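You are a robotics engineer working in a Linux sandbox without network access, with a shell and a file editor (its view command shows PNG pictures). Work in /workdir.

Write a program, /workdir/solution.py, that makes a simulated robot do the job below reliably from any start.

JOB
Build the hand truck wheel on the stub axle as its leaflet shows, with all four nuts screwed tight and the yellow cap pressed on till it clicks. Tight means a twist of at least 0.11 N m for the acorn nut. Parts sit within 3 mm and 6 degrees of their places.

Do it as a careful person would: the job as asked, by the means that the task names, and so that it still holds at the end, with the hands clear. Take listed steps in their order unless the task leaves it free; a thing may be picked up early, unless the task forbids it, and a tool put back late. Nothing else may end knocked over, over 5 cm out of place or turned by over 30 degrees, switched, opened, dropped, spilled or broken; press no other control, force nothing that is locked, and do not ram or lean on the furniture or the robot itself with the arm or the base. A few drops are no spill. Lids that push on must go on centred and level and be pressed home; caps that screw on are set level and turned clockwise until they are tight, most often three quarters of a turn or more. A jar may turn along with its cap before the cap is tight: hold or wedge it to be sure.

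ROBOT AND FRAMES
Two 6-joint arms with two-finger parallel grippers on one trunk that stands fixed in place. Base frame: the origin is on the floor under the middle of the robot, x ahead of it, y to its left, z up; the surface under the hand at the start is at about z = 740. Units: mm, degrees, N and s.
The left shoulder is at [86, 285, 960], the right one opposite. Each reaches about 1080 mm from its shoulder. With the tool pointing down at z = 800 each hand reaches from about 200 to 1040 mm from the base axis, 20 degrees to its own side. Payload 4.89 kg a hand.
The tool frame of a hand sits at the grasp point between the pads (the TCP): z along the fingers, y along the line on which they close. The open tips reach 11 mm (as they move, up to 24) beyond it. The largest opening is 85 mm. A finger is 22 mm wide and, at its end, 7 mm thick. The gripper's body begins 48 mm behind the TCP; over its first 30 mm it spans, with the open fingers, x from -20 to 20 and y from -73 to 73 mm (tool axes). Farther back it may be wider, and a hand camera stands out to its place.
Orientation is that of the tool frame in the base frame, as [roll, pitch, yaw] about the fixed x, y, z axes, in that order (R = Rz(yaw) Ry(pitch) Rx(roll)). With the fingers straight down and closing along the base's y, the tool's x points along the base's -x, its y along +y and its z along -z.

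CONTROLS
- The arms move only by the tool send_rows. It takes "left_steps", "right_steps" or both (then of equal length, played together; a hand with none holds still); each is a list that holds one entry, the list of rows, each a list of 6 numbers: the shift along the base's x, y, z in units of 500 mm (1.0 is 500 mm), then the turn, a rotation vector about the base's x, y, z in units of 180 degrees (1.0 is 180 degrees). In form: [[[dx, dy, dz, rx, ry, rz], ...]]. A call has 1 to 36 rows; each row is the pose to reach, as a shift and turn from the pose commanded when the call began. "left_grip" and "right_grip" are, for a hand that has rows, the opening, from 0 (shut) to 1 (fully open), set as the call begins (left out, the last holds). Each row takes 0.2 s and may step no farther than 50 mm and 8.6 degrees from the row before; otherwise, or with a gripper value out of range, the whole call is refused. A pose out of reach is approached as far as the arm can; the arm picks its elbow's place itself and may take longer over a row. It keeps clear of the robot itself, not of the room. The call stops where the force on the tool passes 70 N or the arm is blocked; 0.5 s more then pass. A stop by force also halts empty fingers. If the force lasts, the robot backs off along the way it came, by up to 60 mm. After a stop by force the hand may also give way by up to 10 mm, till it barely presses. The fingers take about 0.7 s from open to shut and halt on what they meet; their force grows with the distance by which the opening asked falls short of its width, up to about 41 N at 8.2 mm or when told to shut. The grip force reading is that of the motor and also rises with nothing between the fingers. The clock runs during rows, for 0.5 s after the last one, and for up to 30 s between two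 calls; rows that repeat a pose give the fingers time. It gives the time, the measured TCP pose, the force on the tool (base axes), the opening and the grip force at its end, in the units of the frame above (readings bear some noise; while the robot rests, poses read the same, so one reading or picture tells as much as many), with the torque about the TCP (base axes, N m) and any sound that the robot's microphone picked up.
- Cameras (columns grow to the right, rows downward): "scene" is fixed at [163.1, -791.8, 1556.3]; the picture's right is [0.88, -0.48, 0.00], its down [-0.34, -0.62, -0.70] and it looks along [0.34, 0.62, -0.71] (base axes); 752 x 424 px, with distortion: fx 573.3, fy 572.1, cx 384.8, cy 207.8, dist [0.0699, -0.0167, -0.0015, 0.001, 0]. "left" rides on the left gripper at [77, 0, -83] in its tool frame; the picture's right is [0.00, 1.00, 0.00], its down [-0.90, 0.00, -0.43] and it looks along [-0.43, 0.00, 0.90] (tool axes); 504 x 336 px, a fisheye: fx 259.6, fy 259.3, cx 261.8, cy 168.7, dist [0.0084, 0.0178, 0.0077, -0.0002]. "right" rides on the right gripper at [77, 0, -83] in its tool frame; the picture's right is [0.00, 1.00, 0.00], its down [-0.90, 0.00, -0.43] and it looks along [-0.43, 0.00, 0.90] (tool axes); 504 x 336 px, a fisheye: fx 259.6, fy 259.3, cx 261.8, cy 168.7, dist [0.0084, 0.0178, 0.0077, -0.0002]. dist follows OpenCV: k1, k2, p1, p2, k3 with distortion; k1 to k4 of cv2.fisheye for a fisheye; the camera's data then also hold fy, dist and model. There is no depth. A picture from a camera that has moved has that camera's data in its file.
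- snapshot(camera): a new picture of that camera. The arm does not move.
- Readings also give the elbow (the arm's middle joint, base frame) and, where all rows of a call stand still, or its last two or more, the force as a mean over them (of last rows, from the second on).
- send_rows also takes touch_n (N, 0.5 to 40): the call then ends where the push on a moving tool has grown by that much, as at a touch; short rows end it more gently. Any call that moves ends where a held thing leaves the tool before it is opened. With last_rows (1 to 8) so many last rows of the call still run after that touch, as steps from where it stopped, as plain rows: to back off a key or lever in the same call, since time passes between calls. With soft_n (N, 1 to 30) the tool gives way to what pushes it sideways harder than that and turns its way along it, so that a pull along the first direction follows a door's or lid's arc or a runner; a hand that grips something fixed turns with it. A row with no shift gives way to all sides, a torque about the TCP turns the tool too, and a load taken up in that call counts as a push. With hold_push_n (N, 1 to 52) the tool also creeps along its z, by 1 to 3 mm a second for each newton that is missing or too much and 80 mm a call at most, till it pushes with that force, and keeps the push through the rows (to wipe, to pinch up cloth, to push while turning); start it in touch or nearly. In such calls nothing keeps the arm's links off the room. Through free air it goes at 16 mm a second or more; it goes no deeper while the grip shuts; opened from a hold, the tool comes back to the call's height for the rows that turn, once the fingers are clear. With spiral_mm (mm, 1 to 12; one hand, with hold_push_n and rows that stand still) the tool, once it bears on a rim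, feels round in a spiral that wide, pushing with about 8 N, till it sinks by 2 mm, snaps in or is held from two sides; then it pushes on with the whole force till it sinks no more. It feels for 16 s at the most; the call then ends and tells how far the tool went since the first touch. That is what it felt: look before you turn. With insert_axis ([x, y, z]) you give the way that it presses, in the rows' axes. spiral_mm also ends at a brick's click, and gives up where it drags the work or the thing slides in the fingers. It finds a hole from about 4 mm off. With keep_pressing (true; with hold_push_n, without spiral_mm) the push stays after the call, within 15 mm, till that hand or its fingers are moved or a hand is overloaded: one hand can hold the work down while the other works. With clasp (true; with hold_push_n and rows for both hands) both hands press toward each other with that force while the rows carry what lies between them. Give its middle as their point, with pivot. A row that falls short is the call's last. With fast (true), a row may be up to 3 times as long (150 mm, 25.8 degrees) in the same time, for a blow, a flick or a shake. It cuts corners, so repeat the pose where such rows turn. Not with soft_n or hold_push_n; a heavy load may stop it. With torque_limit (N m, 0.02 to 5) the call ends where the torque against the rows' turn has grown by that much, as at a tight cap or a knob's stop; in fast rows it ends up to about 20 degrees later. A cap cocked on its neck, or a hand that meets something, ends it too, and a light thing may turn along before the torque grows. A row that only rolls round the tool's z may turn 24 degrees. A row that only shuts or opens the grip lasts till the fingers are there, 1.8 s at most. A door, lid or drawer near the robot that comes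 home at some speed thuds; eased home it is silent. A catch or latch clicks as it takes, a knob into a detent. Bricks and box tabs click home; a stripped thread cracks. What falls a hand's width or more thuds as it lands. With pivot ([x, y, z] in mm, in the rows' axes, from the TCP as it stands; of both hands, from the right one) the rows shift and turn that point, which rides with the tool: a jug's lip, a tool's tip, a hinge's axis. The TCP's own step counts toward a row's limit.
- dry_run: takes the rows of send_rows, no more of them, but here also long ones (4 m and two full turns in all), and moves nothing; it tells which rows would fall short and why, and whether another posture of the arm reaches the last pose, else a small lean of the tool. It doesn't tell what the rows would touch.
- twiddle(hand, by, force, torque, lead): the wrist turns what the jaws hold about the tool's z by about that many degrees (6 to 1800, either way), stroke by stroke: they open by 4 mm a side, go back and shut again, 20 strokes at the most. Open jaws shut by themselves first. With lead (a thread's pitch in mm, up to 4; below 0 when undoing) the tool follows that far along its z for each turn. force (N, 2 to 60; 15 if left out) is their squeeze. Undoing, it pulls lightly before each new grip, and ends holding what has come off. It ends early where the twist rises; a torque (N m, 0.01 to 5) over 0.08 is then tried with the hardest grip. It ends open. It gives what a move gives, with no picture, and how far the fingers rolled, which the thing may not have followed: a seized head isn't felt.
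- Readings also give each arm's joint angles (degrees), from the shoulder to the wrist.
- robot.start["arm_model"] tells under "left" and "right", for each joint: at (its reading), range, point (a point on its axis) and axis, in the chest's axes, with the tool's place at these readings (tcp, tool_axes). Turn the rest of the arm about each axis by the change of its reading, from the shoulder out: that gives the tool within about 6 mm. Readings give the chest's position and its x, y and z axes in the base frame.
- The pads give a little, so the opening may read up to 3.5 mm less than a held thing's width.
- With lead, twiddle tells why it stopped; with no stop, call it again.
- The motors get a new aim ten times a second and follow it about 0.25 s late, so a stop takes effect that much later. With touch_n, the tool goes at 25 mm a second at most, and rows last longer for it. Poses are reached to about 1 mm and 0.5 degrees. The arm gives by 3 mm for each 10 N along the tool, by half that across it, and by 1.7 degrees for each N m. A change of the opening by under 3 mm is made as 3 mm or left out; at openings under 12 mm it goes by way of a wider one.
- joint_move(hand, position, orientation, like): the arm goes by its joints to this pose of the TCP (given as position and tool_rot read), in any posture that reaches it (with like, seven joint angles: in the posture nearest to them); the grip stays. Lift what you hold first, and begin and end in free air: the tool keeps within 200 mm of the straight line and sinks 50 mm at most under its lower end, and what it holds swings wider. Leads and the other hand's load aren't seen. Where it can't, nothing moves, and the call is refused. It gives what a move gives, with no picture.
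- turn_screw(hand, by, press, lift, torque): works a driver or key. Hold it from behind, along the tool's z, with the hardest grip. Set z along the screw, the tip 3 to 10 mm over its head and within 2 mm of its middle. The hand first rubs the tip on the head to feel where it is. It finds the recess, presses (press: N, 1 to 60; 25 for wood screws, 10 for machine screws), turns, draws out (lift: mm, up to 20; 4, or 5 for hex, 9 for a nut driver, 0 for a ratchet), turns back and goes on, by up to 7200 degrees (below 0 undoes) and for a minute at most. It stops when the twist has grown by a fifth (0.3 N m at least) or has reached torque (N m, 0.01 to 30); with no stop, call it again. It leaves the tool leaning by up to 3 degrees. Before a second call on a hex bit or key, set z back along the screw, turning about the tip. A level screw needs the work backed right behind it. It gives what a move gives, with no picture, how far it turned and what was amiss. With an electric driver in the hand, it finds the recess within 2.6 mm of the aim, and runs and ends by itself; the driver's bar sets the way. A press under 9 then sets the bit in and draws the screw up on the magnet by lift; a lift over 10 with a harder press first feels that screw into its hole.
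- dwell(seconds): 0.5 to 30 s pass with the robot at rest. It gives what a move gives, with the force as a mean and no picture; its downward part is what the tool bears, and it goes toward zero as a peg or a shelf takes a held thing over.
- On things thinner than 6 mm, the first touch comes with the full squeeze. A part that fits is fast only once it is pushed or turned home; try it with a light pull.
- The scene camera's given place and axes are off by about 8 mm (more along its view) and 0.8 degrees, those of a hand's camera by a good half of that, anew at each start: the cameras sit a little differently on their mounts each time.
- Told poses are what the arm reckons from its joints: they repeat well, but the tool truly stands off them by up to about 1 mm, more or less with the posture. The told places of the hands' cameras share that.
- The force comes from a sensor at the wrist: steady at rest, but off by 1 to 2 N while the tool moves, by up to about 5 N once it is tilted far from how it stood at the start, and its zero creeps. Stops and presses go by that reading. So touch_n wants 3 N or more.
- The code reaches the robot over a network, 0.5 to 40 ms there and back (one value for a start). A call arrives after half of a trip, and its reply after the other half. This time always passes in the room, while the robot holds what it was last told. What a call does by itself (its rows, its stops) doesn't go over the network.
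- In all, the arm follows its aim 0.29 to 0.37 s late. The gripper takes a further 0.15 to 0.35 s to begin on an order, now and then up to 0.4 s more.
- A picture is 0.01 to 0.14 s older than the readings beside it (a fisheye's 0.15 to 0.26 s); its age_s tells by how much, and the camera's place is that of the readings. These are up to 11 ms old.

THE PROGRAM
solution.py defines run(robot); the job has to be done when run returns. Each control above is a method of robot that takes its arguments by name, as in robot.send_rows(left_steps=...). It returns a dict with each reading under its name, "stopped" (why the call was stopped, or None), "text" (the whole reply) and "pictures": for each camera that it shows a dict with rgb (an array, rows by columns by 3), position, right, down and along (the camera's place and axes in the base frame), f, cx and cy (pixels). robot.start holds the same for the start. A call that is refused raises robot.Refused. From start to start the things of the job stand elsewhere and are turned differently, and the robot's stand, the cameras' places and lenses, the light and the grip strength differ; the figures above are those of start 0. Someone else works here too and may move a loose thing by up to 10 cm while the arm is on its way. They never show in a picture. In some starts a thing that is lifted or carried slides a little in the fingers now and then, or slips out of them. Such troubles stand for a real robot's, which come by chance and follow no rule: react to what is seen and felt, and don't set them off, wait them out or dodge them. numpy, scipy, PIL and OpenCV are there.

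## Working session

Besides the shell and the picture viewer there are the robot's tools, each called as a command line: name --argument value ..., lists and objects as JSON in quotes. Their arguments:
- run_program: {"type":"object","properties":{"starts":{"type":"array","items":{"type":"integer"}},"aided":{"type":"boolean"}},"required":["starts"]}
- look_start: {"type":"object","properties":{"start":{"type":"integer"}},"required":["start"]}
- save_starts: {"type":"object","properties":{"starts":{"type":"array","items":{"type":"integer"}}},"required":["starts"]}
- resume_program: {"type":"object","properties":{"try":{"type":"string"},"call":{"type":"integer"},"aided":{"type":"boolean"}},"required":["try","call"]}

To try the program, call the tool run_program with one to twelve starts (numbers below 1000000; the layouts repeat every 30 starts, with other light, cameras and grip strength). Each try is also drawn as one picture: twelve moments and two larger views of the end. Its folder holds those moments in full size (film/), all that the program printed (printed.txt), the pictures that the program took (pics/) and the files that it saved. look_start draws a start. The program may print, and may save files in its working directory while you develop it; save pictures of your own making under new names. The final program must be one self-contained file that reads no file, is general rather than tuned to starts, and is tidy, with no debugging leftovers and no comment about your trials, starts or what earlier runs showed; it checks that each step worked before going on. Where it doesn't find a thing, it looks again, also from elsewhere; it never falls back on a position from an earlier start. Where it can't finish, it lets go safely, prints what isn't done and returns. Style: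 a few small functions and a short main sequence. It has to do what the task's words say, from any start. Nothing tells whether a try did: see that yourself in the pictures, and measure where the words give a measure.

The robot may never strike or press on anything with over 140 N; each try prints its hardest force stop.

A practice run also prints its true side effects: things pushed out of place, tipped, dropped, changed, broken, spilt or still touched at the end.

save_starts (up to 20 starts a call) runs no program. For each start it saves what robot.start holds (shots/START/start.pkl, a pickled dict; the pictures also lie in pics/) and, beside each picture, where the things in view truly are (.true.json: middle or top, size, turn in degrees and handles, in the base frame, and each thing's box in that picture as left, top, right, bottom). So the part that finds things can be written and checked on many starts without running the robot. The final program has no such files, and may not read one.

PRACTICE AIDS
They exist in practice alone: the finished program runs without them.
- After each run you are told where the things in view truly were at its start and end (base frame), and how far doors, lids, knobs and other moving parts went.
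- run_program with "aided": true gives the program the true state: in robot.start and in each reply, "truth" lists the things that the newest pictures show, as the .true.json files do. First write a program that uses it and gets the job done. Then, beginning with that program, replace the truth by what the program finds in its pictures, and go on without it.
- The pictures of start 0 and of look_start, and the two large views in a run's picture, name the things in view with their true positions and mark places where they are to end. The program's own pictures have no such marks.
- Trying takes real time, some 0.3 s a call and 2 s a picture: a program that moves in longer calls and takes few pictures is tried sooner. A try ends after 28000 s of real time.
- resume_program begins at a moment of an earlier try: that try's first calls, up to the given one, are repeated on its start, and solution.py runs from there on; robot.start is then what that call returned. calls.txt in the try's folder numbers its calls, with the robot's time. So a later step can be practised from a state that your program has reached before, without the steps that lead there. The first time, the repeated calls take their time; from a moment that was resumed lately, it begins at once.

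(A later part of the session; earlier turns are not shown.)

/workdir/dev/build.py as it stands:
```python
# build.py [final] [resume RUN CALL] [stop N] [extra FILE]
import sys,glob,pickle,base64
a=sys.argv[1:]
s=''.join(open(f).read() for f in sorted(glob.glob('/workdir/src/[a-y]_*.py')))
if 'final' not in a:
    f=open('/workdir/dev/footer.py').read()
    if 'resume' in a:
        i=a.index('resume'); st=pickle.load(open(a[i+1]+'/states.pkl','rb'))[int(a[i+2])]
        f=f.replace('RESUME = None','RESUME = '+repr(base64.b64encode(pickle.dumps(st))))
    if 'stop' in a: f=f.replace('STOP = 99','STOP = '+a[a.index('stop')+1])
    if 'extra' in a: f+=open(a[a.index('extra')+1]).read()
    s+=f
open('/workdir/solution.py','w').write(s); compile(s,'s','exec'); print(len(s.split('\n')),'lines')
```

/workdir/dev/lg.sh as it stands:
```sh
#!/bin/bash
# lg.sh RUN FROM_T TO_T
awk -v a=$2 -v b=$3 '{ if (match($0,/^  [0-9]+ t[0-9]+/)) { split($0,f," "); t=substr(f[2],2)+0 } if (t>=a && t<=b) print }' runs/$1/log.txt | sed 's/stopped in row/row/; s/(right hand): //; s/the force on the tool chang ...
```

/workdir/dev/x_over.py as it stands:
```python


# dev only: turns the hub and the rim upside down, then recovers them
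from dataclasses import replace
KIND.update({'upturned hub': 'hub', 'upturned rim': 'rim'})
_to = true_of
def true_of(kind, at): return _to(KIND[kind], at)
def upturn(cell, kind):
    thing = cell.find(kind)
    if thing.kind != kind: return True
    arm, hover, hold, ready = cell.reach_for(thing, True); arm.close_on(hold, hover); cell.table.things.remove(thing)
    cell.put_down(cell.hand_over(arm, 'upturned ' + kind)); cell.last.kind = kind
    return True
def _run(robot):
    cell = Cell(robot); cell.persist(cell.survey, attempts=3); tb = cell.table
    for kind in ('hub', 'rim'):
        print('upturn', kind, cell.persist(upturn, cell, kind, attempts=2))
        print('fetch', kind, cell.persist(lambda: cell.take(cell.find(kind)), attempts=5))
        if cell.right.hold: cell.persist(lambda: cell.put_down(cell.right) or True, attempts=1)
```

run_program --starts '[61,82]' --aided true

```text
start 61: the program ran to its end; ended at 438 s after 332 calls; force stops 0; side effects: none; picture: runs/032_start61/film.png
truly, at the start (base frame, mm): axle collar middle [442.0, -138.0, 748.0], turned -161.0 degrees; axle washer middle [775.0, -225.0, 755.0], turned -89.0 degrees; ball bearing middle [735.0, -91.0, 745.0], turned 113.0 degrees; wheel hub middle [408.0, -273.0, 766.0], turned -84.0 degrees; spacer sleeve middle [536.0, -77.0, 752.0], turned 79.0 degrees; ball bearing middle [710.0, -403.0, 745.0], turned 110.0 degrees; foam tire middle [473.0, 216.0, 766.0], turned 127.0 degrees; rim plate middle [629.0, -521.0, 746.0], turned -161.0 degrees; axle washer middle [780.0, -292.0, 755.0], turned -90.0 degrees; acorn nut middle [676.0, 230.0, 747.0], turned 22.0 degrees; acorn nut middle [755.0, 62.0, 747.0], turned 119.0 degrees; acorn nut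 middle [704.0, 287.0, 747.0], turned 159.0 degrees; acorn nut middle [704.0, 25.0, 747.0], turned 121.0 degrees; axle cap middle [723.0, -201.0, 751.0], turned -157.0 degrees; wheel leaflet middle [936.0, -44.0, 873.0], turned -92.0 degrees
truly, at the end (base frame, mm): axle collar middle [615.0, -50.0, 762.0], turned -161.0 degrees; axle washer middle [615.0, -50.0, 771.0], turned -44.0 degrees; ball bearing middle [615.0, -50.0, 778.0], turned 114.0 degrees; wheel hub middle [616.0, -50.0, 799.0], turned -90.0 degrees; spacer sleeve middle [615.0, -50.0, 796.0], turned 77.0 degrees; ball bearing middle [615.0, -50.0, 813.0], turned 104.0 degrees; foam tire middle [615.0, -50.0, 795.0], turned 127.0 degrees; rim plate middle [616.0, -50.0, 813.0], turned -90.0 degrees; axle washer middle [780.0, -292.0, 755.0], turned -90.0 degrees; acorn nut middle [676.0, 230.0, 747.0], turned 22.0 degrees; acorn nut middle [647.0, 144.0, 747.0], turned -59.0 degrees; acorn nut middle [704.0, 287.0, 747.0], turned 159.0 degrees; acorn nut middle [404.0, 24.0, 752.0], turned -152.0 degrees; axle cap middle [723.0, -201.0, 751.0], turned -157.0 degrees
[198] the nut slipped out of the fingers
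[388] the rim slipped out of the fingers
[438] Not done: nut, nut, nut, nut, washer, cap

start 82: the program ran to its end; ended at 368 s after 285 calls; force stops 0; side effects: none; picture: runs/032_start82/film.png
truly, at the start (base frame, mm): axle collar middle [856.0, -375.0, 748.0], turned 63.0 degrees; axle washer middle [830.0, -178.0, 755.0], turned -90.0 degrees; ball bearing middle [847.0, 3.0, 745.0], turned 83.0 degrees; wheel hub middle [635.0, -168.0, 766.0], turned -26.0 degrees; spacer sleeve middle [711.0, -303.0, 752.0], turned 105.0 degrees; ball bearing middle [693.0, -399.0, 745.0], turned 48.0 degrees; foam tire middle [481.0, 238.0, 766.0], turned 41.0 degrees; rim plate middle [437.0, -310.0, 746.0], turned -174.0 degrees; axle washer middle [830.0, -242.0, 755.0], turned -90.0 degrees; acorn nut middle [700.0, 293.0, 747.0], turned 28.0 degrees; acorn nut middle [877.0, 325.0, 747.0], turned 72.0 degrees; acorn nut middle [812.0, 280.0, 747.0], turned 5.0 degrees; acorn nut middle [732.0, 423.0, 747.0], turned 66.0 degrees; axle cap middle [776.0, -60.0, 751.0], turned 110.0 degrees
truly, at the end (base frame, mm): axle collar middle [665.0, 0.0, 762.0], turned 74.0 degrees; axle washer middle [666.0, 0.0, 771.0], turned -90.0 degrees; ball bearing middle [665.0, 0.0, 778.0], turned 83.0 degrees; wheel hub middle [665.0, 0.0, 799.0], turned 0.0 degrees; spacer sleeve middle [665.0, 0.0, 796.0], turned 116.0 degrees; ball bearing middle [665.0, 0.0, 813.0], turned 45.0 degrees; foam tire middle [665.0, -1.0, 795.0], turned -2.0 degrees; rim plate middle [665.0, 0.0, 813.0], turned 179.0 degrees; axle washer middle [830.0, -242.0, 755.0], turned -90.0 degrees; acorn nut middle [700.0, 293.0, 747.0], turned 28.0 degrees; acorn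 nut middle [877.0, 325.0, 747.0], turned 72.0 degrees; acorn nut middle [812.0, 280.0, 747.0], turned 5.0 degrees; acorn nut middle [732.0, 423.0, 747.0], turned 66.0 degrees; axle cap middle [756.0, -250.0, 751.0], turned 81.0 degrees
[368] Not done: nut, nut, nut, nut, washer, cap
```

```bash
cd /workdir && grep -n "HEIGHT\|lower_to_site.lower" runs/032_start61/log.txt runs/032_start82/log.txt | cut -c1-260
```

```text
runs/032_start61/log.txt:44: HEIGHT Step(kind='collar', seat=14, entry=98, ledge=29, drive=0.0, stud=None) 0.016062987552004415
runs/032_start61/log.txt:46:  84 t96 r lower_to_site.lower 7 {'touch_n': 10} p[614.3 -50.9 793.8] F[0.  0.5 1.4] Tz0.0 gap20.4 q[22, 38, 94, 131, 90, 22] stopped in row 7 (right hand): the force on the tool changed by as much as   
runs/032_start61/log.txt:50: HEIGHT Step(kind='collar', seat=14, entry=98, ledge=29, drive=0.0, stud=None) 0.5214491862802788
runs/032_start61/log.txt:82: HEIGHT Step(kind='washer', seat=30, entry=98, ledge=0.0, drive=0.0, stud=None) 0.3893020436152028
runs/032_start61/log.txt:84:  120 t142 r lower_to_site.lower 7 {'touch_n': 10} p[615.3 -51.1 796.7] F[-0.4  0.6  1.5] Tz0.02 gap22.0 q[22, 38, 94, 131, 90, 22] stopped in row 6 (right hand): the force on the tool changed by as much as   
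runs/032_start61/log.txt:88: HEIGHT Step(kind='washer', seat=30, entry=98, ledge=0.0, drive=0.0, stud=None) 0.8106858639883967
runs/032_start61/log.txt:107: HEIGHT Step(kind='bearing', seat=33, entry=98, ledge=0.0, drive=0.0, stud=None) -0.3176690776116402
runs/032_start61/log.txt:109:  146 t178 r lower_to_site.lower 7 {'touch_n': 10} p[615.  -50.3 807.4] F[-0.2  0.4  1.1] Tz0.01 gap24.8 q[22, 36, 93, 130, 90, 22] stopped in row 7 (right hand): the force on the tool changed by as much as   
runs/032_start61/log.txt:113: HEIGHT Step(kind='bearing', seat=33, entry=98, ledge=0.0, drive=0.0, stud=None) -0.03447103133851215
runs/032_start61/log.txt:165: HEIGHT Step(kind='hub', seat=33, entry=44, ledge=0.0, drive=0.0, stud=None) -0.9146625734832696
runs/032_start61/log.txt:167:  207 t273 r lower_to_site.lower 7 {'touch_n': 10} p[614.7 -51.  842.6] F[-1.4  0.2  4.8] Tz0.03 gap30.8 q[22, 34, 92, 126, 90, 22]   
runs/032_start61/log.txt:171: HEIGHT Step(kind='hub', seat=33, entry=44, ledge=0.0, drive=0.0, stud=None) -0.9671660874516874
runs/032_start61/log.txt:194: HEIGHT Step(kind='sleeve', seat=44, entry=98, ledge=79, drive=0.0, stud=None) 0.046750851198908094
runs/032_start61/log.txt:196:  234 t306 r lower_to_site.lower 7 {'touch_n': 10} p[615.  -51.2 842.9] F[-0.9  0.2  2. ] Tz0.03 gap19.6 q[22, 34, 92, 126, 90, 22] stopped in row 4 (right hand): the force on the tool changed by as much as   
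runs/032_start61/log.txt:202: HEIGHT Step(kind='sleeve', seat=44, entry=98, ledge=79, drive=0.0, stud=None) 0.7662539279962175
runs/032_start61/log.txt:224: HEIGHT Step(kind='bearing', seat=68, entry=98, ledge=79, drive=0.0, stud=None) 3.6958049522093006
runs/032_start61/log.txt:226:  261 t340 r lower_to_site.lower 7 {'touch_n': 10} p[614.4 -51.2 842.8] F[-0.8  0.6  1.2] Tz0.02 gap25.6 q[22, 33, 92, 126, 90, 22] stopped in row 6 (right hand): the force on the tool changed by as much as   
runs/032_start61/log.txt:232: HEIGHT Step(kind='bearing', seat=68, entry=98, ledge=79, drive=0.0, stud=None) 2.436305384192451
runs/032_start61/log.txt:255: HEIGHT Step(kind='tire', seat=29, entry=66, ledge=68, drive=0.0, stud=None) -0.32090785119635257
runs/032_start61/log.txt:294: HEIGHT Step(kind='rim', seat=67, entry=85, ledge=0.0, drive=0.0, stud=None) 1.0029458108117524
runs/032_start61/log.txt:296:  324 t430 r lower_to_site.lower 7 {'touch_n': 10} p[614.8 -50.9 841.9] F[-0.4  1.4  2.2] Tz0.02 gap34.0 q[22, 34, 92, 126, 90, 22] stopped in row 6 (right hand): the force on the tool changed by as much as   
runs/032_start61/log.txt:302: HEIGHT Step(kind='rim', seat=67, entry=85, ledge=0.0, drive=0.0, stud=None) 1.2659393810564552
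runs/032_start82/log.txt:44: HEIGHT Step(kind='collar', seat=14, entry=98, ledge=29, drive=0.0, stud=None) 0.24731975892109404
runs/032_start82/log.txt:46:  86 t99 r lower_to_site.lower 7 {'touch_n': 10} p[665.1  -0.3 793.6] F[-0.9 -0.4  0.7] Tz0.02 gap19.7 q[24, 45, 79, 124, 90, 24] stopped in row 7 (right hand): the force on the tool changed by as much as   
runs/032_start82/log.txt:50: HEIGHT Step(kind='collar', seat=14, entry=98, ledge=29, drive=0.0, stud=None) 0.5020677039099155
runs/032_start82/log.txt:70: HEIGHT Step(kind='washer', seat=30, entry=98, ledge=0.0, drive=0.0, stud=None) 0.7499825745205726
runs/032_start82/log.txt:72:  112 t135 r lower_to_site.lower 7 {'touch_n': 10} p[665.   -0.5 796.6] F[-0.1 -1.6  1.7] Tz0.0 gap21.6 q[24, 45, 79, 124, 90, 24] stopped in row 7 (right hand): the force on the tool changed by as much as   
runs/032_start82/log.txt:76: HEIGHT Step(kind='washer', seat=30, entry=98, ledge=0.0, drive=0.0, stud=None) 0.8446617610449039
runs/032_start82/log.txt:96: HEIGHT Step(kind='bearing', seat=33, entry=98, ledge=0.0, drive=0.0, stud=None) 0.906061476358218
runs/032_start82/log.txt:98:  139 t170 r lower_to_site.lower 7 {'touch_n': 10} p[665.   -0.1 807. ] F[ 0.1 -0.7  2. ] Tz0.01 gap25.1 q[24, 44, 79, 123, 90, 24] stopped in row 7 (right hand): the force on the tool changed by as much as   
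runs/032_start82/log.txt:102: HEIGHT Step(kind='bearing', seat=33, entry=98, ledge=0.0, drive=0.0, stud=None) 0.6587085090924347
runs/032_start82/log.txt:138: HEIGHT Step(kind='hub', seat=33, entry=44, ledge=0.0, drive=0.0, stud=None) -0.34354882482648463
runs/032_start82/log.txt:140:  179 t226 r lower_to_site.lower 7 {'touch_n': 10} p[664.9  -0.8 842.1] F[-0.9 -1.9  4.3] Tz0.0 gap30.8 q[24, 42, 78, 119, 90, 24]   
runs/032_start82/log.txt:144: HEIGHT Step(kind='hub', seat=33, entry=44, ledge=0.0, drive=0.0, stud=None) -0.6286608248638004
runs/032_start82/log.txt:166: HEIGHT Step(kind='sleeve', seat=44, entry=98, ledge=79, drive=0.0, stud=None) 0.41003678107415453
runs/032_start82/log.txt:168:  205 t260 r lower_to_site.lower 7 {'touch_n': 10} p[665.4  -0.6 842.6] F[-0.8 -1.   2.1] Tz-0.01 gap20.5 q[24, 42, 78, 119, 90, 24] stopped in row 5 (right hand): the force on the tool changed by as much as   
runs/032_start82/log.txt:174: HEIGHT Step(kind='sleeve', seat=44, entry=98, ledge=79, drive=0.0, stud=None) 0.3831862084390423
runs/032_start82/log.txt:196: HEIGHT Step(kind='bearing', seat=68, entry=98, ledge=79, drive=0.0, stud=None) 4.336125096348383
runs/032_start82/log.txt:198:  232 t294 r lower_to_site.lower 7 {'touch_n': 10} p[665.7  -0.2 842.7] F[-1.6 -1.1  0.7] Tz0.01 gap24.8 q[24, 42, 78, 119, 90, 24] stopped in row 7 (right hand): the force on the tool changed by as much as   
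runs/032_start82/log.txt:204: HEIGHT Step(kind='bearing', seat=68, entry=98, ledge=79, drive=0.0, stud=None) 1.222818026839036
runs/032_start82/log.txt:227: HEIGHT Step(kind='tire', seat=29, entry=66, ledge=68, drive=0.0, stud=None) 0.2599284060701166
runs/032_start82/log.txt:249: HEIGHT Step(kind='rim', seat=67, entry=85, ledge=0.0, drive=0.0, stud=None) 1.2605144047785188
runs/032_start82/log.txt:251:  277 t358 r lower_to_site.lower 7 {'touch_n': 10} p[664.6  -0.4 841.4] F[-1.1 -1.1  1.7] Tz0.0 gap38.3 q[24, 42, 78, 120, 90, 24] stopped in row 6 (right hand): the force on the tool changed by as much as   
runs/032_start82/log.txt:257: HEIGHT Step(kind='rim', seat=67, entry=85, ledge=0.0, drive=0.0, stud=None) 1.452055019184968
```

```bash
cd /workdir && python3 dev/build.py extra dev/x_over.py
```

```text
1585 lines
```

run_program --starts '[62,63,67,72]' --aided true

```text
start 62: the program ran to its end; ended at 331 s after 201 calls; force stops 0; side effects: none; picture: runs/033_start62/film.png
truly, at the start (base frame, mm): axle collar middle [599.0, -277.0, 748.0], turned 15.0 degrees; axle washer middle [880.0, -378.0, 755.0], turned -90.0 degrees; ball bearing middle [815.0, -318.0, 745.0], turned 140.0 degrees; wheel hub middle [607.0, -406.0, 766.0], turned 0.0 degrees; spacer sleeve middle [622.0, -575.0, 752.0], turned 148.0 degrees; ball bearing middle [956.0, -500.0, 745.0], turned 15.0 degrees; foam tire middle [516.0, -95.0, 766.0], turned 25.0 degrees; rim plate middle [809.0, -590.0, 746.0], turned -137.0 degrees; axle washer middle [876.0, -451.0, 755.0], turned -89.0 degrees; acorn nut middle [866.0, 84.0, 747.0], turned -110.0 degrees; acorn nut middle [501.0, 94.0, 747.0], turned -16.0 degrees; acorn nut middle [869.0, 225.0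, 747.0], turned 168.0 degrees; acorn nut middle [731.0, 181.0, 747.0], turned -102.0 degrees; axle cap middle [1042.0, -518.0, 751.0], turned 20.0 degrees
truly, at the end (base frame, mm): axle collar middle [599.0, -277.0, 748.0], turned 15.0 degrees; axle washer middle [880.0, -378.0, 755.0], turned -90.0 degrees; ball bearing middle [815.0, -318.0, 745.0], turned 140.0 degrees; wheel hub middle [505.0, 225.0, 766.0], turned 29.0 degrees; spacer sleeve middle [622.0, -575.0, 752.0], turned 148.0 degrees; ball bearing middle [956.0, -500.0, 745.0], turned 15.0 degrees; foam tire middle [516.0, -95.0, 766.0], turned 25.0 degrees; rim plate middle [630.0, 125.0, 746.0], turned -150.0 degrees; axle washer middle [876.0, -451.0, 755.0], turned -89.0 degrees; acorn nut middle [866.0, 84.0, 747.0], turned -110.0 degrees; acorn nut middle [501.0, 94.0, 747.0], turned -16.0 degrees; acorn nut middle [869.0, 225.0, 747.0], turned 168.0 degrees; acorn nut middle [731.0, 181.0, 747.0], turned -102.0 degrees; axle cap middle [1042.0, -518.0, 751.0], turned 20.0 degrees; filter cover middle [690.0, 710.0, 773.0], turned -90.0 degrees
[117] upturn hub True
[190] fetch hub True
[253] upturn rim True
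[325] fetch rim True

start 63: the program ran to its end; ended at 376 s after 240 calls; force stops 5, the hardest at 70 N; side effects: none; picture: runs/033_start63/film.png
truly, at the start (base frame, mm): axle collar middle [358.0, -427.0, 748.0], turned 57.0 degrees; axle washer middle [730.0, -328.0, 755.0], turned -90.0 degrees; ball bearing middle [461.0, -365.0, 745.0], turned 61.0 degrees; wheel hub middle [680.0, -99.0, 766.0], turned -25.0 degrees; spacer sleeve middle [603.0, -326.0, 752.0], turned -102.0 degrees; ball bearing middle [703.0, -226.0, 745.0], turned 75.0 degrees; foam tire middle [502.0, 134.0, 766.0], turned 71.0 degrees; rim plate middle [561.0, -549.0, 746.0], turned 94.0 degrees; axle washer middle [730.0, -392.0, 755.0], turned -90.0 degrees; acorn nut middle [570.0, 344.0, 747.0], turned -176.0 degrees; acorn nut middle [696.0, 138.0, 747.0], turned -29.0 degrees; acorn nut middle [676.0, 265.0, 747.0], turned 46.0 degrees; acorn nut middle [581.0, 299.0, 747.0], turned -124.0 degrees; axle cap middle [450.0, -180.0, 751.0], turned 23.0 degrees; wheel leaflet middle [891.0, -208.0, 873.0], turned -88.0 degrees
truly, at the end (base frame, mm): axle collar middle [358.0, -427.0, 748.0], turned 57.0 degrees; axle washer middle [730.0, -328.0, 755.0], turned -90.0 degrees; ball bearing middle [461.0, -365.0, 745.0], turned 61.0 degrees; wheel hub middle [354.0, 300.0, 766.0], turned 34.0 degrees; spacer sleeve middle [603.0, -326.0, 752.0], turned -102.0 degrees; ball bearing middle [703.0, -226.0, 745.0], turned 75.0 degrees; foam tire middle [502.0, 134.0, 766.0], turned 71.0 degrees; rim plate middle [556.0, -451.0, 746.0], turned -60.0 degrees; axle washer middle [730.0, -392.0, 755.0], turned -90.0 degrees; acorn nut middle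 [570.0, 344.0, 747.0], turned -176.0 degrees; acorn nut middle [696.0, 138.0, 747.0], turned -29.0 degrees; acorn nut middle [676.0, 265.0, 747.0], turned 46.0 degrees; acorn nut middle [581.0, 299.0, 747.0], turned -124.0 degrees; axle cap middle [509.0, -269.0, 751.0], turned -148.0 degrees; wheel leaflet middle [891.0, -208.0, 873.0], turned -88.0 degrees
[111] upturn hub True
[158] the left arm did not get through
[161] the left arm did not get through
[164] the left arm did not get through
[166] the left arm did not get through
[188] fetch hub True
[238] there is no room for the upturned rim
[238] there is no room for the upturned rim
[238] there is no room for the upturned rim
[238] there is no room for the upturned rim
[299] no rim found
[299] upturn rim False
[367] fetch rim True

start 67: the program ran to its end; ended at 351 s after 215 calls; force stops 0; side effects: none; picture: runs/033_start67/film.png
truly, at the start (base frame, mm): axle collar middle [761.0, 27.0, 748.0], turned 93.0 degrees; axle washer middle [780.0, -328.0, 755.0], turned -90.0 degrees; ball bearing middle [501.0, -220.0, 745.0], turned 19.0 degrees; wheel hub middle [609.0, -350.0, 766.0], turned -75.0 degrees; spacer sleeve middle [778.0, -232.0, 752.0], turned -137.0 degrees; ball bearing middle [725.0, -444.0, 745.0], turned 166.0 degrees; foam tire middle [846.0, 286.0, 766.0], turned 143.0 degrees; rim plate middle [676.0, -622.0, 746.0], turned 145.0 degrees; axle washer middle [780.0, -392.0, 755.0], turned -90.0 degrees; acorn nut middle [472.0, -154.0, 747.0], turned 151.0 degrees; acorn nut middle [726.0, 72.0, 747.0], turned -131.0 degrees; acorn nut middle [482.0, 214.0, 747.0], turned 40.0 degrees; acorn nut middle [611.0, 198.0, 747.0], turned 155.0 degrees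; axle cap middle [694.0, -54.0, 751.0], turned 28.0 degrees; wheel leaflet middle [919.0, -157.0, 873.0], turned -88.0 degrees
truly, at the end (base frame, mm): axle collar middle [761.0, 27.0, 748.0], turned 93.0 degrees; axle washer middle [780.0, -328.0, 755.0], turned -90.0 degrees; ball bearing middle [501.0, -220.0, 745.0], turned 19.0 degrees; wheel hub middle [504.0, 99.0, 766.0], turned -90.0 degrees; spacer sleeve middle [778.0, -232.0, 752.0], turned -137.0 degrees; ball bearing middle [725.0, -444.0, 745.0], turned 166.0 degrees; foam tire middle [846.0, 286.0, 766.0], turned 143.0 degrees; rim plate middle [405.0, 300.0, 746.0], turned 179.0 degrees; axle washer middle [780.0, -392.0, 755.0], turned -90.0 degrees; acorn nut middle [472.0, -154.0, 747.0], turned 151.0 degrees; acorn nut middle [726.0, 72.0, 747.0], turned -131.0 degrees; acorn nut middle [482.0, 214.0, 747.0], turned 40.0 degrees; acorn nut middle [611.0, 198.0, 747.0], turned 155.0 degrees; axle cap middle [694.0, -54.0, 751.0], turned 28.0 degrees
[113] upturn hub True
[184] fetch hub True
[247] upturn rim True
[271] the upturned rim slipped out of the fingers
[346] fetch rim True

start 72: the program ran to its end; ended at 319 s after 200 calls; force stops 0; side effects: none; picture: runs/033_start72/film.png
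truly, at the start (base frame, mm): axle collar middle [400.0, -212.0, 748.0], turned -178.0 degrees; axle washer middle [727.0, -376.0, 755.0], turned -94.0 degrees; ball bearing middle [693.0, -170.0, 745.0], turned 114.0 degrees; wheel hub middle [588.0, -401.0, 766.0], turned 141.0 degrees; spacer sleeve middle [313.0, -347.0, 752.0], turned 2.0 degrees; ball bearing middle [711.0, -622.0, 745.0], turned -139.0 degrees; foam tire middle [405.0, 41.0, 766.0], turned 125.0 degrees; rim plate middle [472.0, -612.0, 746.0], turned 10.0 degrees; axle washer middle [728.0, -447.0, 755.0], turned -84.0 degrees; acorn nut middle [329.0, 280.0, 747.0], turned -151.0 degrees; acorn nut middle [597.0, 272.0, 747.0], turned -151.0 degrees; acorn nut middle [685.0, -29.0, 747.0], turned 36.0 degrees; acorn nut middle [768.0, 108.0, 747.0], turned 13.0 degrees; axle cap middle [439.0, -292.0, 751.0], turned -1.0 degrees; wheel leaflet middle [872.0, -266.0, 873.0], turned -88.0 degrees
truly, at the end (base frame, mm): axle collar middle [400.0, -212.0, 748.0], turned -178.0 degrees; axle washer middle [727.0, -376.0, 755.0], turned -94.0 degrees; ball bearing middle [693.0, -170.0, 745.0], turned 114.0 degrees; wheel hub middle [531.0, 175.0, 766.0], turned -150.0 degrees; spacer sleeve middle [313.0, -347.0, 752.0], turned 2.0 degrees; ball bearing middle [711.0, -622.0, 745.0], turned -139.0 degrees; foam tire middle [405.0, 41.0, 766.0], turned 125.0 degrees; rim plate middle [656.0, 74.0, 746.0], turned -1.0 degrees; axle washer middle [728.0, -447.0, 755.0], turned -84.0 degrees; acorn nut middle [329.0, 280.0, 747.0], turned -151.0 degrees; acorn nut middle [597.0, 272.0, 747.0], turned -151.0 degrees; acorn nut middle [685.0, -29.0, 747.0], turned 36.0 degrees; acorn nut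 middle [768.0, 108.0, 747.0], turned 13.0 degrees; axle cap middle [439.0, -292.0, 751.0], turned -1.0 degrees; wheel leaflet middle [872.0, -266.0, 873.0], turned -88.0 degrees
[111] upturn hub True
[182] fetch hub True
[243] upturn rim True
[313] fetch rim True
```

```bash
cd /workdir && bash dev/lg.sh 033_start63 125 245 270
```

```text
  95 t127 r go.travel 6 {'fast': True, 'grip': 60} p[379.2 296.8 828.4] F[0.4 0.4 0.3] Tz0.02 gap60.4 q[56, 49, 67, 116, 90, -64]   
  96 t129 r close_on.lower 7 {'touch_n': 6} p[379.  296.9 803.5] F[0.8 0.1 0.2] Tz0.01 gap60.4 q[56, 50, 68, 118, 90, -64]   
  97 t131 r close_on.grip 1 {'grip': 0} p[379.1 297.  803.6] F[0.8 0.5 0.3] Tz0.01 gap40.8 q[56, 50, 68, 118, 90, -64]   
  99 t137 r go.travel 26  p[ 460.4  120.1 1220. ] F[ 0.7  1.3 -5.1] Tz-0.03 gap40.8 q[40, 21, 113, 234, 85, 0]   
  101 t138 l hand_over.travel 1  p[ 450.1  520.2 1118.2] F[ 0.6 -0.9  0.3] Tz0.01 gap55.6 q[-34, -15, 106, 91, 90, -34]   
  102 t141 l hand_over.travel 12 {'fast': True, 'grip': 60} p[ 544.1  203.  1240.2] F[-0.2  0.1 -0.1] Tz0.02 gap60.4 q[-8, 33, 48, 3, 53, 7]   
  103 t144 l close_on.lower 13 {'touch_n': 6} p[ 507.1  165.7 1230.8] F[ 0.3 -0.2  0.6] Tz-0.04 gap60.4 q[-4, 27, 58, 8, 50, 8]   
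  104 t146 l close_on.grip 1 {'grip': 0} p[ 507.4  167.3 1231. ] F[2.  3.7 0. ] Tz0.15 gap40.8 q[-5, 27, 58, 8, 50, 8]   
  105 t148 r hand_over.grip 1 {'grip': 60} p[ 459.6  120.1 1219.8] F[ 0.8  1.3 -2.3] Tz-0.02 gap60.4 q[40, 22, 113, 235, 86, 1]   
  106 t149 r go.travel 2  p[ 410.9   71.2 1208.6] F[ 1.3  1.2 -2.5] Tz0.05 gap60.4 q[40, 16, 125, 240, 85, 1]   
  108 t153 r go.travel 17 {'fast': True} p[ 450.  -520.3 1100.1] F[ 0.2  0.3 -0.2] Tz0.02 gap60.4 q[-34, -15, 109, 94, 90, -34]   
  110 t158 l go.travel 20  p[505.5 173.7 848.2] F[-1.2 -1.   1.2] Tz0.02 gap40.8 q[14, 16, 119, 135, 90, 14] row 20 (left hand): the force on the tool passed its limit at 70  
!!! the left arm did not get through
  112 t161 l go.travel 7  p[504.7 146.3 842.9] F[-1.3 -2.5  5.4] Tz0.0 gap41.2 q[18, 18, 117, 135, 92, 18] row 7 (left hand): the force on the tool passed its limit at 70   
!!! the left arm did not get through
  114 t164 l go.travel 9  p[503.9 174.4 848.3] F[-0.2 -3.1  1.6] Tz-0.03 gap40.8 q[14, 16, 120, 135, 90, 44] row 9 (left hand): the force on the tool passed its limit at 70   
!!! the left arm did not get through
  116 t166 l go.travel 7  p[505.  199.8 848.4] F[-0.9 -0.3  1.7] Tz-0.01 gap40.8 q[11, 14, 122, 136, 90, 41] row 7 (left hand): the force on the tool passed its limit at 70   
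!!! the left arm did not get through
  117 t167 l let_go.lower 36 {'touch_n': 4} p[504.9 199.6 846.3] F[-3.   1.3  8.7] Tz-0.05 gap40.8 q[11, 15, 122, 136, 90, 41] row 5 (left hand): the force on the tool passed its limit at 70   
  118 t169 l let_go.grip 1 {'grip': 55} p[504.7 199.7 844.7] F[-0.1 -0.9  5.3] Tz0.0 gap55.6 q[11, 15, 122, 136, 90, 41]   
EXAMINE hub [505.   199.65 815.94] 1.00 for hub
  120 t172 l go.travel 13 {'fast': True} p[ 450.1  520.  1097.6] F[ 1.1 -0.6  0.5] Tz0.01 gap55.6 q[-34, -15, 110, 94, 90, -34]   
  122 t178 r go.travel 20 {'fast': True, 'grip': 85} p[504.7 199.2 934.4] F[ 0.2  0.3 -0.1] Tz0.02 gap85.2 q[44, 40, 66, 106, 90, -46]   
  124 t179 r look_at.spin 4  p[505.2 199.2 934.4] F[ 0.1  0.6 -0.1] Tz0.02 gap85.2 q[44, 40, 66, 106, 90, 44]   
 MEASURE #125 merit 63.5 clarity 1.64 hub c[504.7  198.3  818.56] tilt 0.0 yaw 30.2 dir -180 | err [ 0.7  -1.7   0.56] true tilt 0 yaw 31.0
TAKE hub [504.7  198.3  818.56] aside=False
  127 t184 r go.travel 6 {'fast': True, 'grip': 60} p[505.3 198.5 875.2] F[ 0.   0.7 -0.3] Tz0.02 gap60.4 q[44, 43, 70, 113, 90, 14]   
  128 t186 r close_on.lower 7 {'touch_n': 6} p[504.9 198.5 850.2] F[-0.3  0.7  0.2] Tz0.02 gap60.4 q[44, 44, 72, 116, 90, 14]   
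  129 t188 r close_on.grip 1 {'grip': 0} p[504.6 198.5 850.3] F[0.1 0.4 0.1] Tz0.01 gap40.8 q[44, 44, 72, 116, 90, 14]   
!!! fetch hub True
==== <lambda> () call 129 t188 rim[ 561. -547.]0.94 cap[ 449. -181.]0.98 collar[ 359. -427.]0.95 nut[571. 343.]0.94 nut[697. 141.]0.91 sleeve[ 603. -327.]0.88 nut[675. 265.]0.82 bearing[ 463. -365.]0.75 washer[ 731. -393.]0.72 washer[ 731. -329.]0.69 bearing[ 703. -225.
  131 t192 r go.travel 11  p[354.4 299.2 812.6] F[ 0.   0.4 -2.8] Tz0.03 gap40.8 q[58, 49, 69, 118, 90, 28]   
  132 t193 r let_go.lower 5 {'touch_n': 4} p[354.6 299.3 801.2] F[ 0.2  0.9 -2.4] Tz0.02 gap40.8 q[58, 50, 70, 119, 90, 28] row 5 TOUCH   
  133 t194 r let_go.grip 1 {'grip': 55} p[354.6 299.3 801.3] F[ 0.1  0.8 -0.1] Tz0.02 gap55.2 q[58, 50, 70, 119, 90, 28]   
==== upturn ('rim',) call 133 t194 hub[355. 299.]1.00 rim[ 561. -547.]0.94 cap[ 449. -181.]0.98 collar[ 359. -427.]0.95 nut[571. 343.]0.94 nut[697. 141.]0.91 sleeve[ 603. -327.]0.88 nut[675. 265.]0.82 bearing[ 463. -365.]0.75 washer[ 731. -393.]0.72 washer[ 731. -329.]0
EXAMINE hub [354.57 299.09 769.16] 1.00 for rim
  135 t196 r go.travel 1  p[354.6 299.1 843.9] F[ 0.6  0.5 -0.5] Tz0.01 gap55.2 q[58, 47, 68, 115, 90, 28]   
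  136 t198 r go.travel 6 {'fast': True, 'grip': 85} p[354.6 299.2 887.8] F[ 0.3  0.4 -0.3] Tz0.01 gap85.2 q[58, 44, 65, 110, 90, 58]   
  138 t199 r look_at.spin 4  p[354.5 299.1 887.7] F[ 0.3  0.4 -0.3] Tz0.01 gap85.2 q[58, 44, 66, 110, 90, -32]   
 MEASURE #139 merit 55.5 clarity 1.54 hub c[354.69 298.56 766.42] tilt 0.0 yaw 33.6 dir -180 | err [ 0.69 -1.44  0.42] true tilt 0 yaw 34.0
 MEASURE #139 merit 19.8 clarity 1.04 upturned rim c[354.92 298.68 748.26] tilt 0.0 yaw 32.2 dir -180 | err [-206.08  847.68    2.26] true tilt 0 yaw 94.0
 MEASURE #139 merit 23.3 clarity 1.11 upturned rim c[354.76 298.63 756.41] tilt 0.0 yaw 40.5 dir -180 | err [-206.24  847.63   10.41] true tilt 0 yaw 94.0
 FIT recognise #139 moved [-0.01 -0.01  0.  ] turned [ 0.    0.   -0.03] len 2616 sharp 1.54 hub c[354.68 298.56 766.5 ] tilt 0.0 yaw 33.6 dir -180 | err [ 0.68 -1.44  0.5 ] true tilt 0 yaw 34.0
EXAMINE rim [ 560.67 -547.    751.  ] 0.94 for rim
  141 t209 r go.travel 23 {'fast': True, 'grip': 85} p[ 560.2 -547.4  869. ] F[ 0.3  0.9 -0.2] Tz0.02 gap85.2 q[-29, 14, 117, 132, 90, -29]   
  143 t210 r look_at.spin 4  p[ 560.2 -547.3  869. ] F[ 0.   0.8 -0.1] Tz0.01 gap85.2 q[-29, 14, 117, 132, 90, -119]   
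 MEASURE #144 merit 69.3 clarity 1.64 rim c[ 560.39 -548.57  746.59] tilt 0.0 yaw 4.2 dir -180 | err [-0.61  0.43  0.59] true tilt 0 yaw 94.0
 MEASURE #144 merit 52.9 clarity 1.66 upturned rim c[ 560.4  -548.64  752.2 ] tilt 0.0 yaw -2.6 dir -180 | err [-0.6   0.36  6.2 ] true tilt 0 yaw 94.0
 FIT recognise #144 moved [0.09 0.09 0.  ] turned [0.   0.   0.01] len 3327 sharp 1.63 rim c[ 560.48 -548.49  746.  ] tilt 0.0 yaw 4.3 dir -180 | err [-0.52  0.51  0.  ] true tilt 0 yaw 94.0
  146 t216 r go.travel 6 {'fast': True, 'grip': 68} p[ 560.7 -548.2  790.2] F[ 0.4  0.9 -0.2] Tz0.02 gap67.2 q[-29, 24, 121, 144, 90, -124]   
  147 t218 r close_on.lower 7 {'touch_n': 6} p[ 560.8 -548.3  765.3] F[ 0.3  0.3 -0.1] Tz0.01 gap67.2 q[-29, 27, 121, 148, 90, -124]   
  148 t220 r close_on.grip 1 {'grip': 0} p[ 560.7 -548.3  765.4] F[-0.2  0.6  1.4] Tz0.03 gap48.4 q[-29, 27, 121, 148, 90, -124]   
  150 t227 r go.travel 31  p[ 459.6  120.4 1219.5] F[ 1.1  1.3 -3.5] Tz0.03 gap48.4 q[40, 21, 113, 235, 85, 1]   
  152 t228 l hand_over.travel 1  p[ 449.9  519.6 1114.7] F[ 0.6 -1.  -0.1] Tz0.01 gap55.6 q[-34, -15, 107, 92, 90, -34]   
  153 t231 l hand_over.travel 12 {'fast': True, 'grip': 63} p[ 489.4  207.9 1233.4] F[ 0.4 -0.4 -0.5] Tz-0.09 gap62.4 q[-9, 24, 63, 9, 54, 7]   
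  154 t234 l close_on.lower 13 {'touch_n': 6} p[ 452.7  171.2 1224.7] F[ 0.5 -0.4 -0.5] Tz-0.1 gap62.4 q[-6, 19, 71, 12, 51, 8]   
  155 t236 l close_on.grip 1 {'grip': 0} p[ 452.6  171.2 1224.7] F[-0.3 -0.6  3.5] Tz-0.11 gap43.6 q[-6, 19, 71, 12, 51, 8]   
  156 t238 r hand_over.grip 1 {'grip': 68} p[ 459.7  120.3 1219.9] F[ 0.9  1.2 -2.7] Tz0.02 gap67.6 q[40, 22, 113, 235, 85, 1]   
!!! there is no room for the upturned rim
!!! there is no room for the upturned rim
!!! there is no room for the upturned rim
!!! there is no room for the upturned rim
  157 t240 l let_go.lower 36 {'touch_n': 4} p[ 452.7  171.4 1206.5] F[ 1.  -0.2 -0.2] Tz-0.11 gap43.6 q[-6, 19, 74, 15, 51, 8] row 6 (left hand): TOUCH w  
  158 t241 l let_go.grip 1 {'grip': 58} p[ 452.5  170.9 1206.6] F[ 0.   0.1 -0.4] Tz0.03 gap57.6 q[-6, 19, 74, 15, 51, 8]   
EXAMINE upturned rim [ 472.76  133.79 1204.4 ] 1.00 for rim
  159 t242 r go.travel 2  p[ 410.7   71.8 1206.4] F[ 1.   1.5 -3.3] Tz0.0 gap67.2 q[39, 16, 125, 241, 84, 1]   
```

View /workdir/runs/033_start63/film.png

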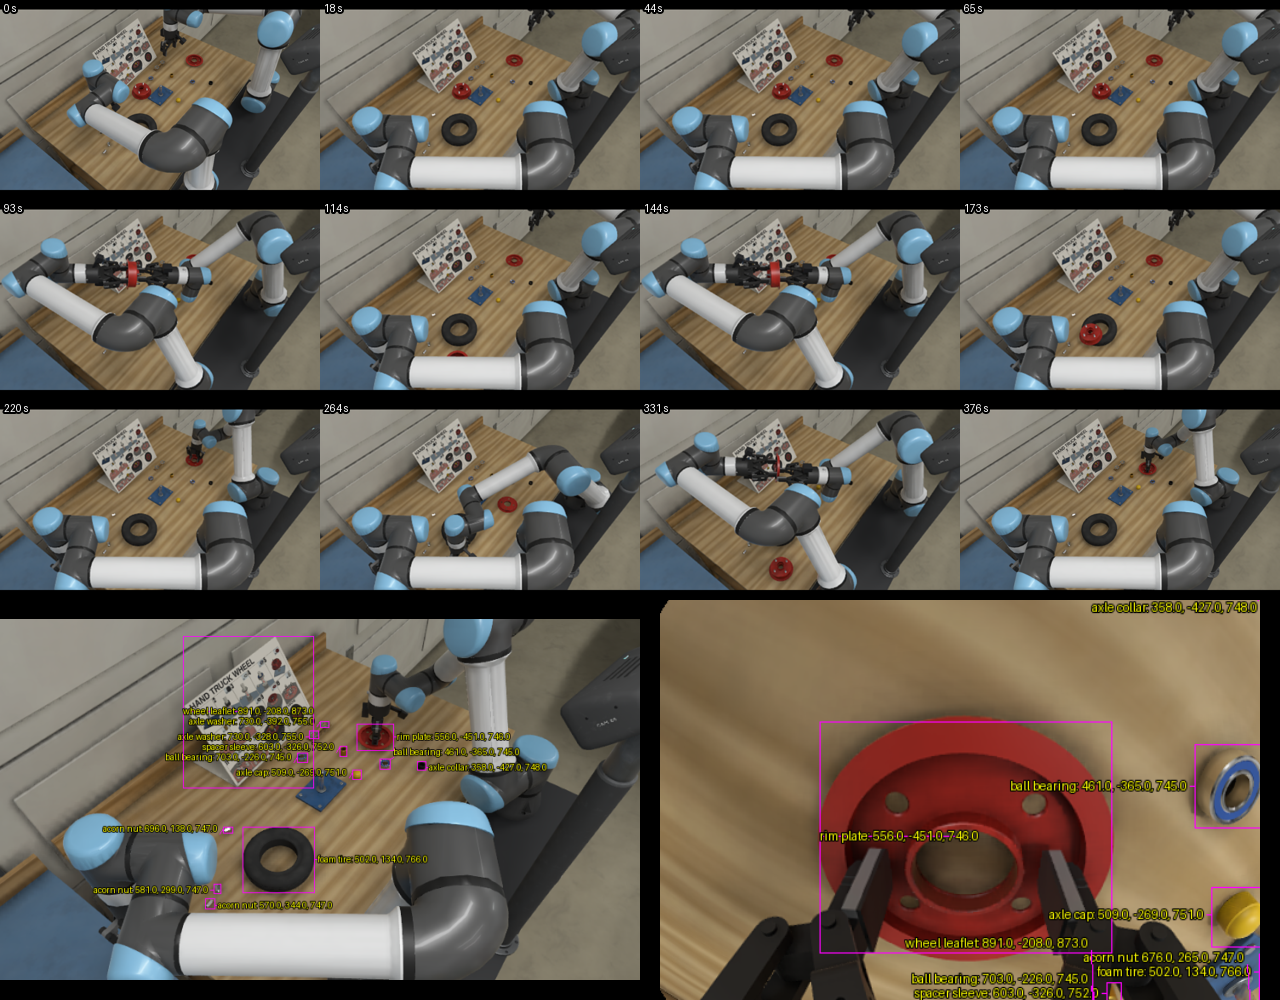

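```bash
cd /workdir && grep -n "====\|EXAMINE" runs/033_start63/log.txt | cut -c1-420
```

```text
25:==== upturn ('hub',) call 60 t58 tire[509. 139.]0.95 rim[ 561. -547.]0.94 hub[679. -99.]0.91 cap[ 449. -181.]0.98 collar[ 359. -427.]0.95 nut[571. 343.]0.94 nut[583. 299.]0.92 nut[697. 141.]0.91 sleeve[ 603. -327.]0.88 nut[675. 265.]0.82 bearing[ 463. -365.]0.75 washer[ 731. -393.]0.72 washer[ 731. -329.]0.69 bearing[ 703. -225.]0.68 collar[197. 271.]0.28 collar[727. 353.]0.18
26:EXAMINE hub [678.67 -99.   751.  ] 0.91 for hub
49:==== <lambda> () call 86 t111 hub[380. 299.]1.00 tire[509. 139.]0.95 rim[ 561. -547.]0.94 cap[ 449. -181.]0.98 collar[ 359. -427.]0.95 nut[571. 343.]0.94 nut[583. 299.]0.92 nut[697. 141.]0.91 sleeve[ 603. -327.]0.88 nut[675. 265.]0.82 bearing[ 463. -365.]0.75 washer[ 731. -393.]0.72 washer[ 731. -329.]0.69 bearing[ 703. -225.]0.68 collar[197. 271.]0.28 collar[727. 353.]0.18
50:EXAMINE hub [379.59 298.99 764.2 ] 1.00 for hub
80:EXAMINE hub [505.   199.65 815.94] 1.00 for hub
90:==== <lambda> () call 129 t188 rim[ 561. -547.]0.94 cap[ 449. -181.]0.98 collar[ 359. -427.]0.95 nut[571. 343.]0.94 nut[697. 141.]0.91 sleeve[ 603. -327.]0.88 nut[675. 265.]0.82 bearing[ 463. -365.]0.75 washer[ 731. -393.]0.72 washer[ 731. -329.]0.69 bearing[ 703. -225.]0.68 collar[197. 271.]0.28 collar[727. 353.]0.18 tire[505. 120.]0.68 nut[583. 294.]0.90 nut[557. 252.]0.43 nut[525. 144.]0.34 nut[519. 290.]0.33 n
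94:==== upturn ('rim',) call 133 t194 hub[355. 299.]1.00 rim[ 561. -547.]0.94 cap[ 449. -181.]0.98 collar[ 359. -427.]0.95 nut[571. 343.]0.94 nut[697. 141.]0.91 sleeve[ 603. -327.]0.88 nut[675. 265.]0.82 bearing[ 463. -365.]0.75 washer[ 731. -393.]0.72 washer[ 731. -329.]0.69 bearing[ 703. -225.]0.68 collar[197. 271.]0.28 collar[727. 353.]0.18 tire[505. 120.]0.68 nut[583. 294.]0.90 nut[557. 252.]0.43 nut[525. 144.]0.
95:EXAMINE hub [354.57 299.09 769.16] 1.00 for rim
103:EXAMINE rim [ 560.67 -547.    751.  ] 0.94 for rim
124:EXAMINE upturned rim [ 472.76  133.79 1204.4 ] 1.00 for rim
130:EXAMINE hub [354.68 298.56 766.5 ] 1.00 for rim
138:EXAMINE tire [508.76 133.79 751.  ] 0.95 for rim
151:==== <lambda> () call 201 t299 cap[ 449. -181.]0.98 collar[437. 205.]0.54 collar[415. 180.]0.28 collar[405. 146.]0.27 tire[509. 141.]0.93 rim[ 389. -191.]0.88 hub[357. 301.]0.52 tire[ 217. -249.]0.19 cap[ 509. -271.]0.97 collar[ 361. -427.]0.95 nut[583. 299.]0.93 nut[571. 343.]0.89 nut[697. 141.]0.88 sleeve[ 603. -327.]0.87 nut[675. 265.]0.86 bearing[ 463. -365.]0.77 bearing[ 703. -225.]0.69 washer[ 731. -393.]0.
152:EXAMINE rim [ 388.67 -191.    751.  ] 0.88 for rim
172:EXAMINE rim [354.6   -0.88 748.37] 1.00 for rim
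184:==== <lambda> () call 236 t367 cap[ 449. -181.]0.98 collar[437. 205.]0.54 collar[415. 180.]0.28 collar[405. 146.]0.27 hub[357. 301.]0.52 tire[ 217. -249.]0.19 cap[ 509. -271.]0.97 collar[ 361. -427.]0.95 nut[583. 299.]0.93 nut[571. 343.]0.89 nut[697. 141.]0.88 sleeve[ 603. -327.]0.87 nut[675. 265.]0.86 bearing[ 463. -365.]0.77 bearing[ 703. -225.]0.69 washer[ 731. -393.]0.69 washer[ 731. -329.]0.67 collar[203. 27
```

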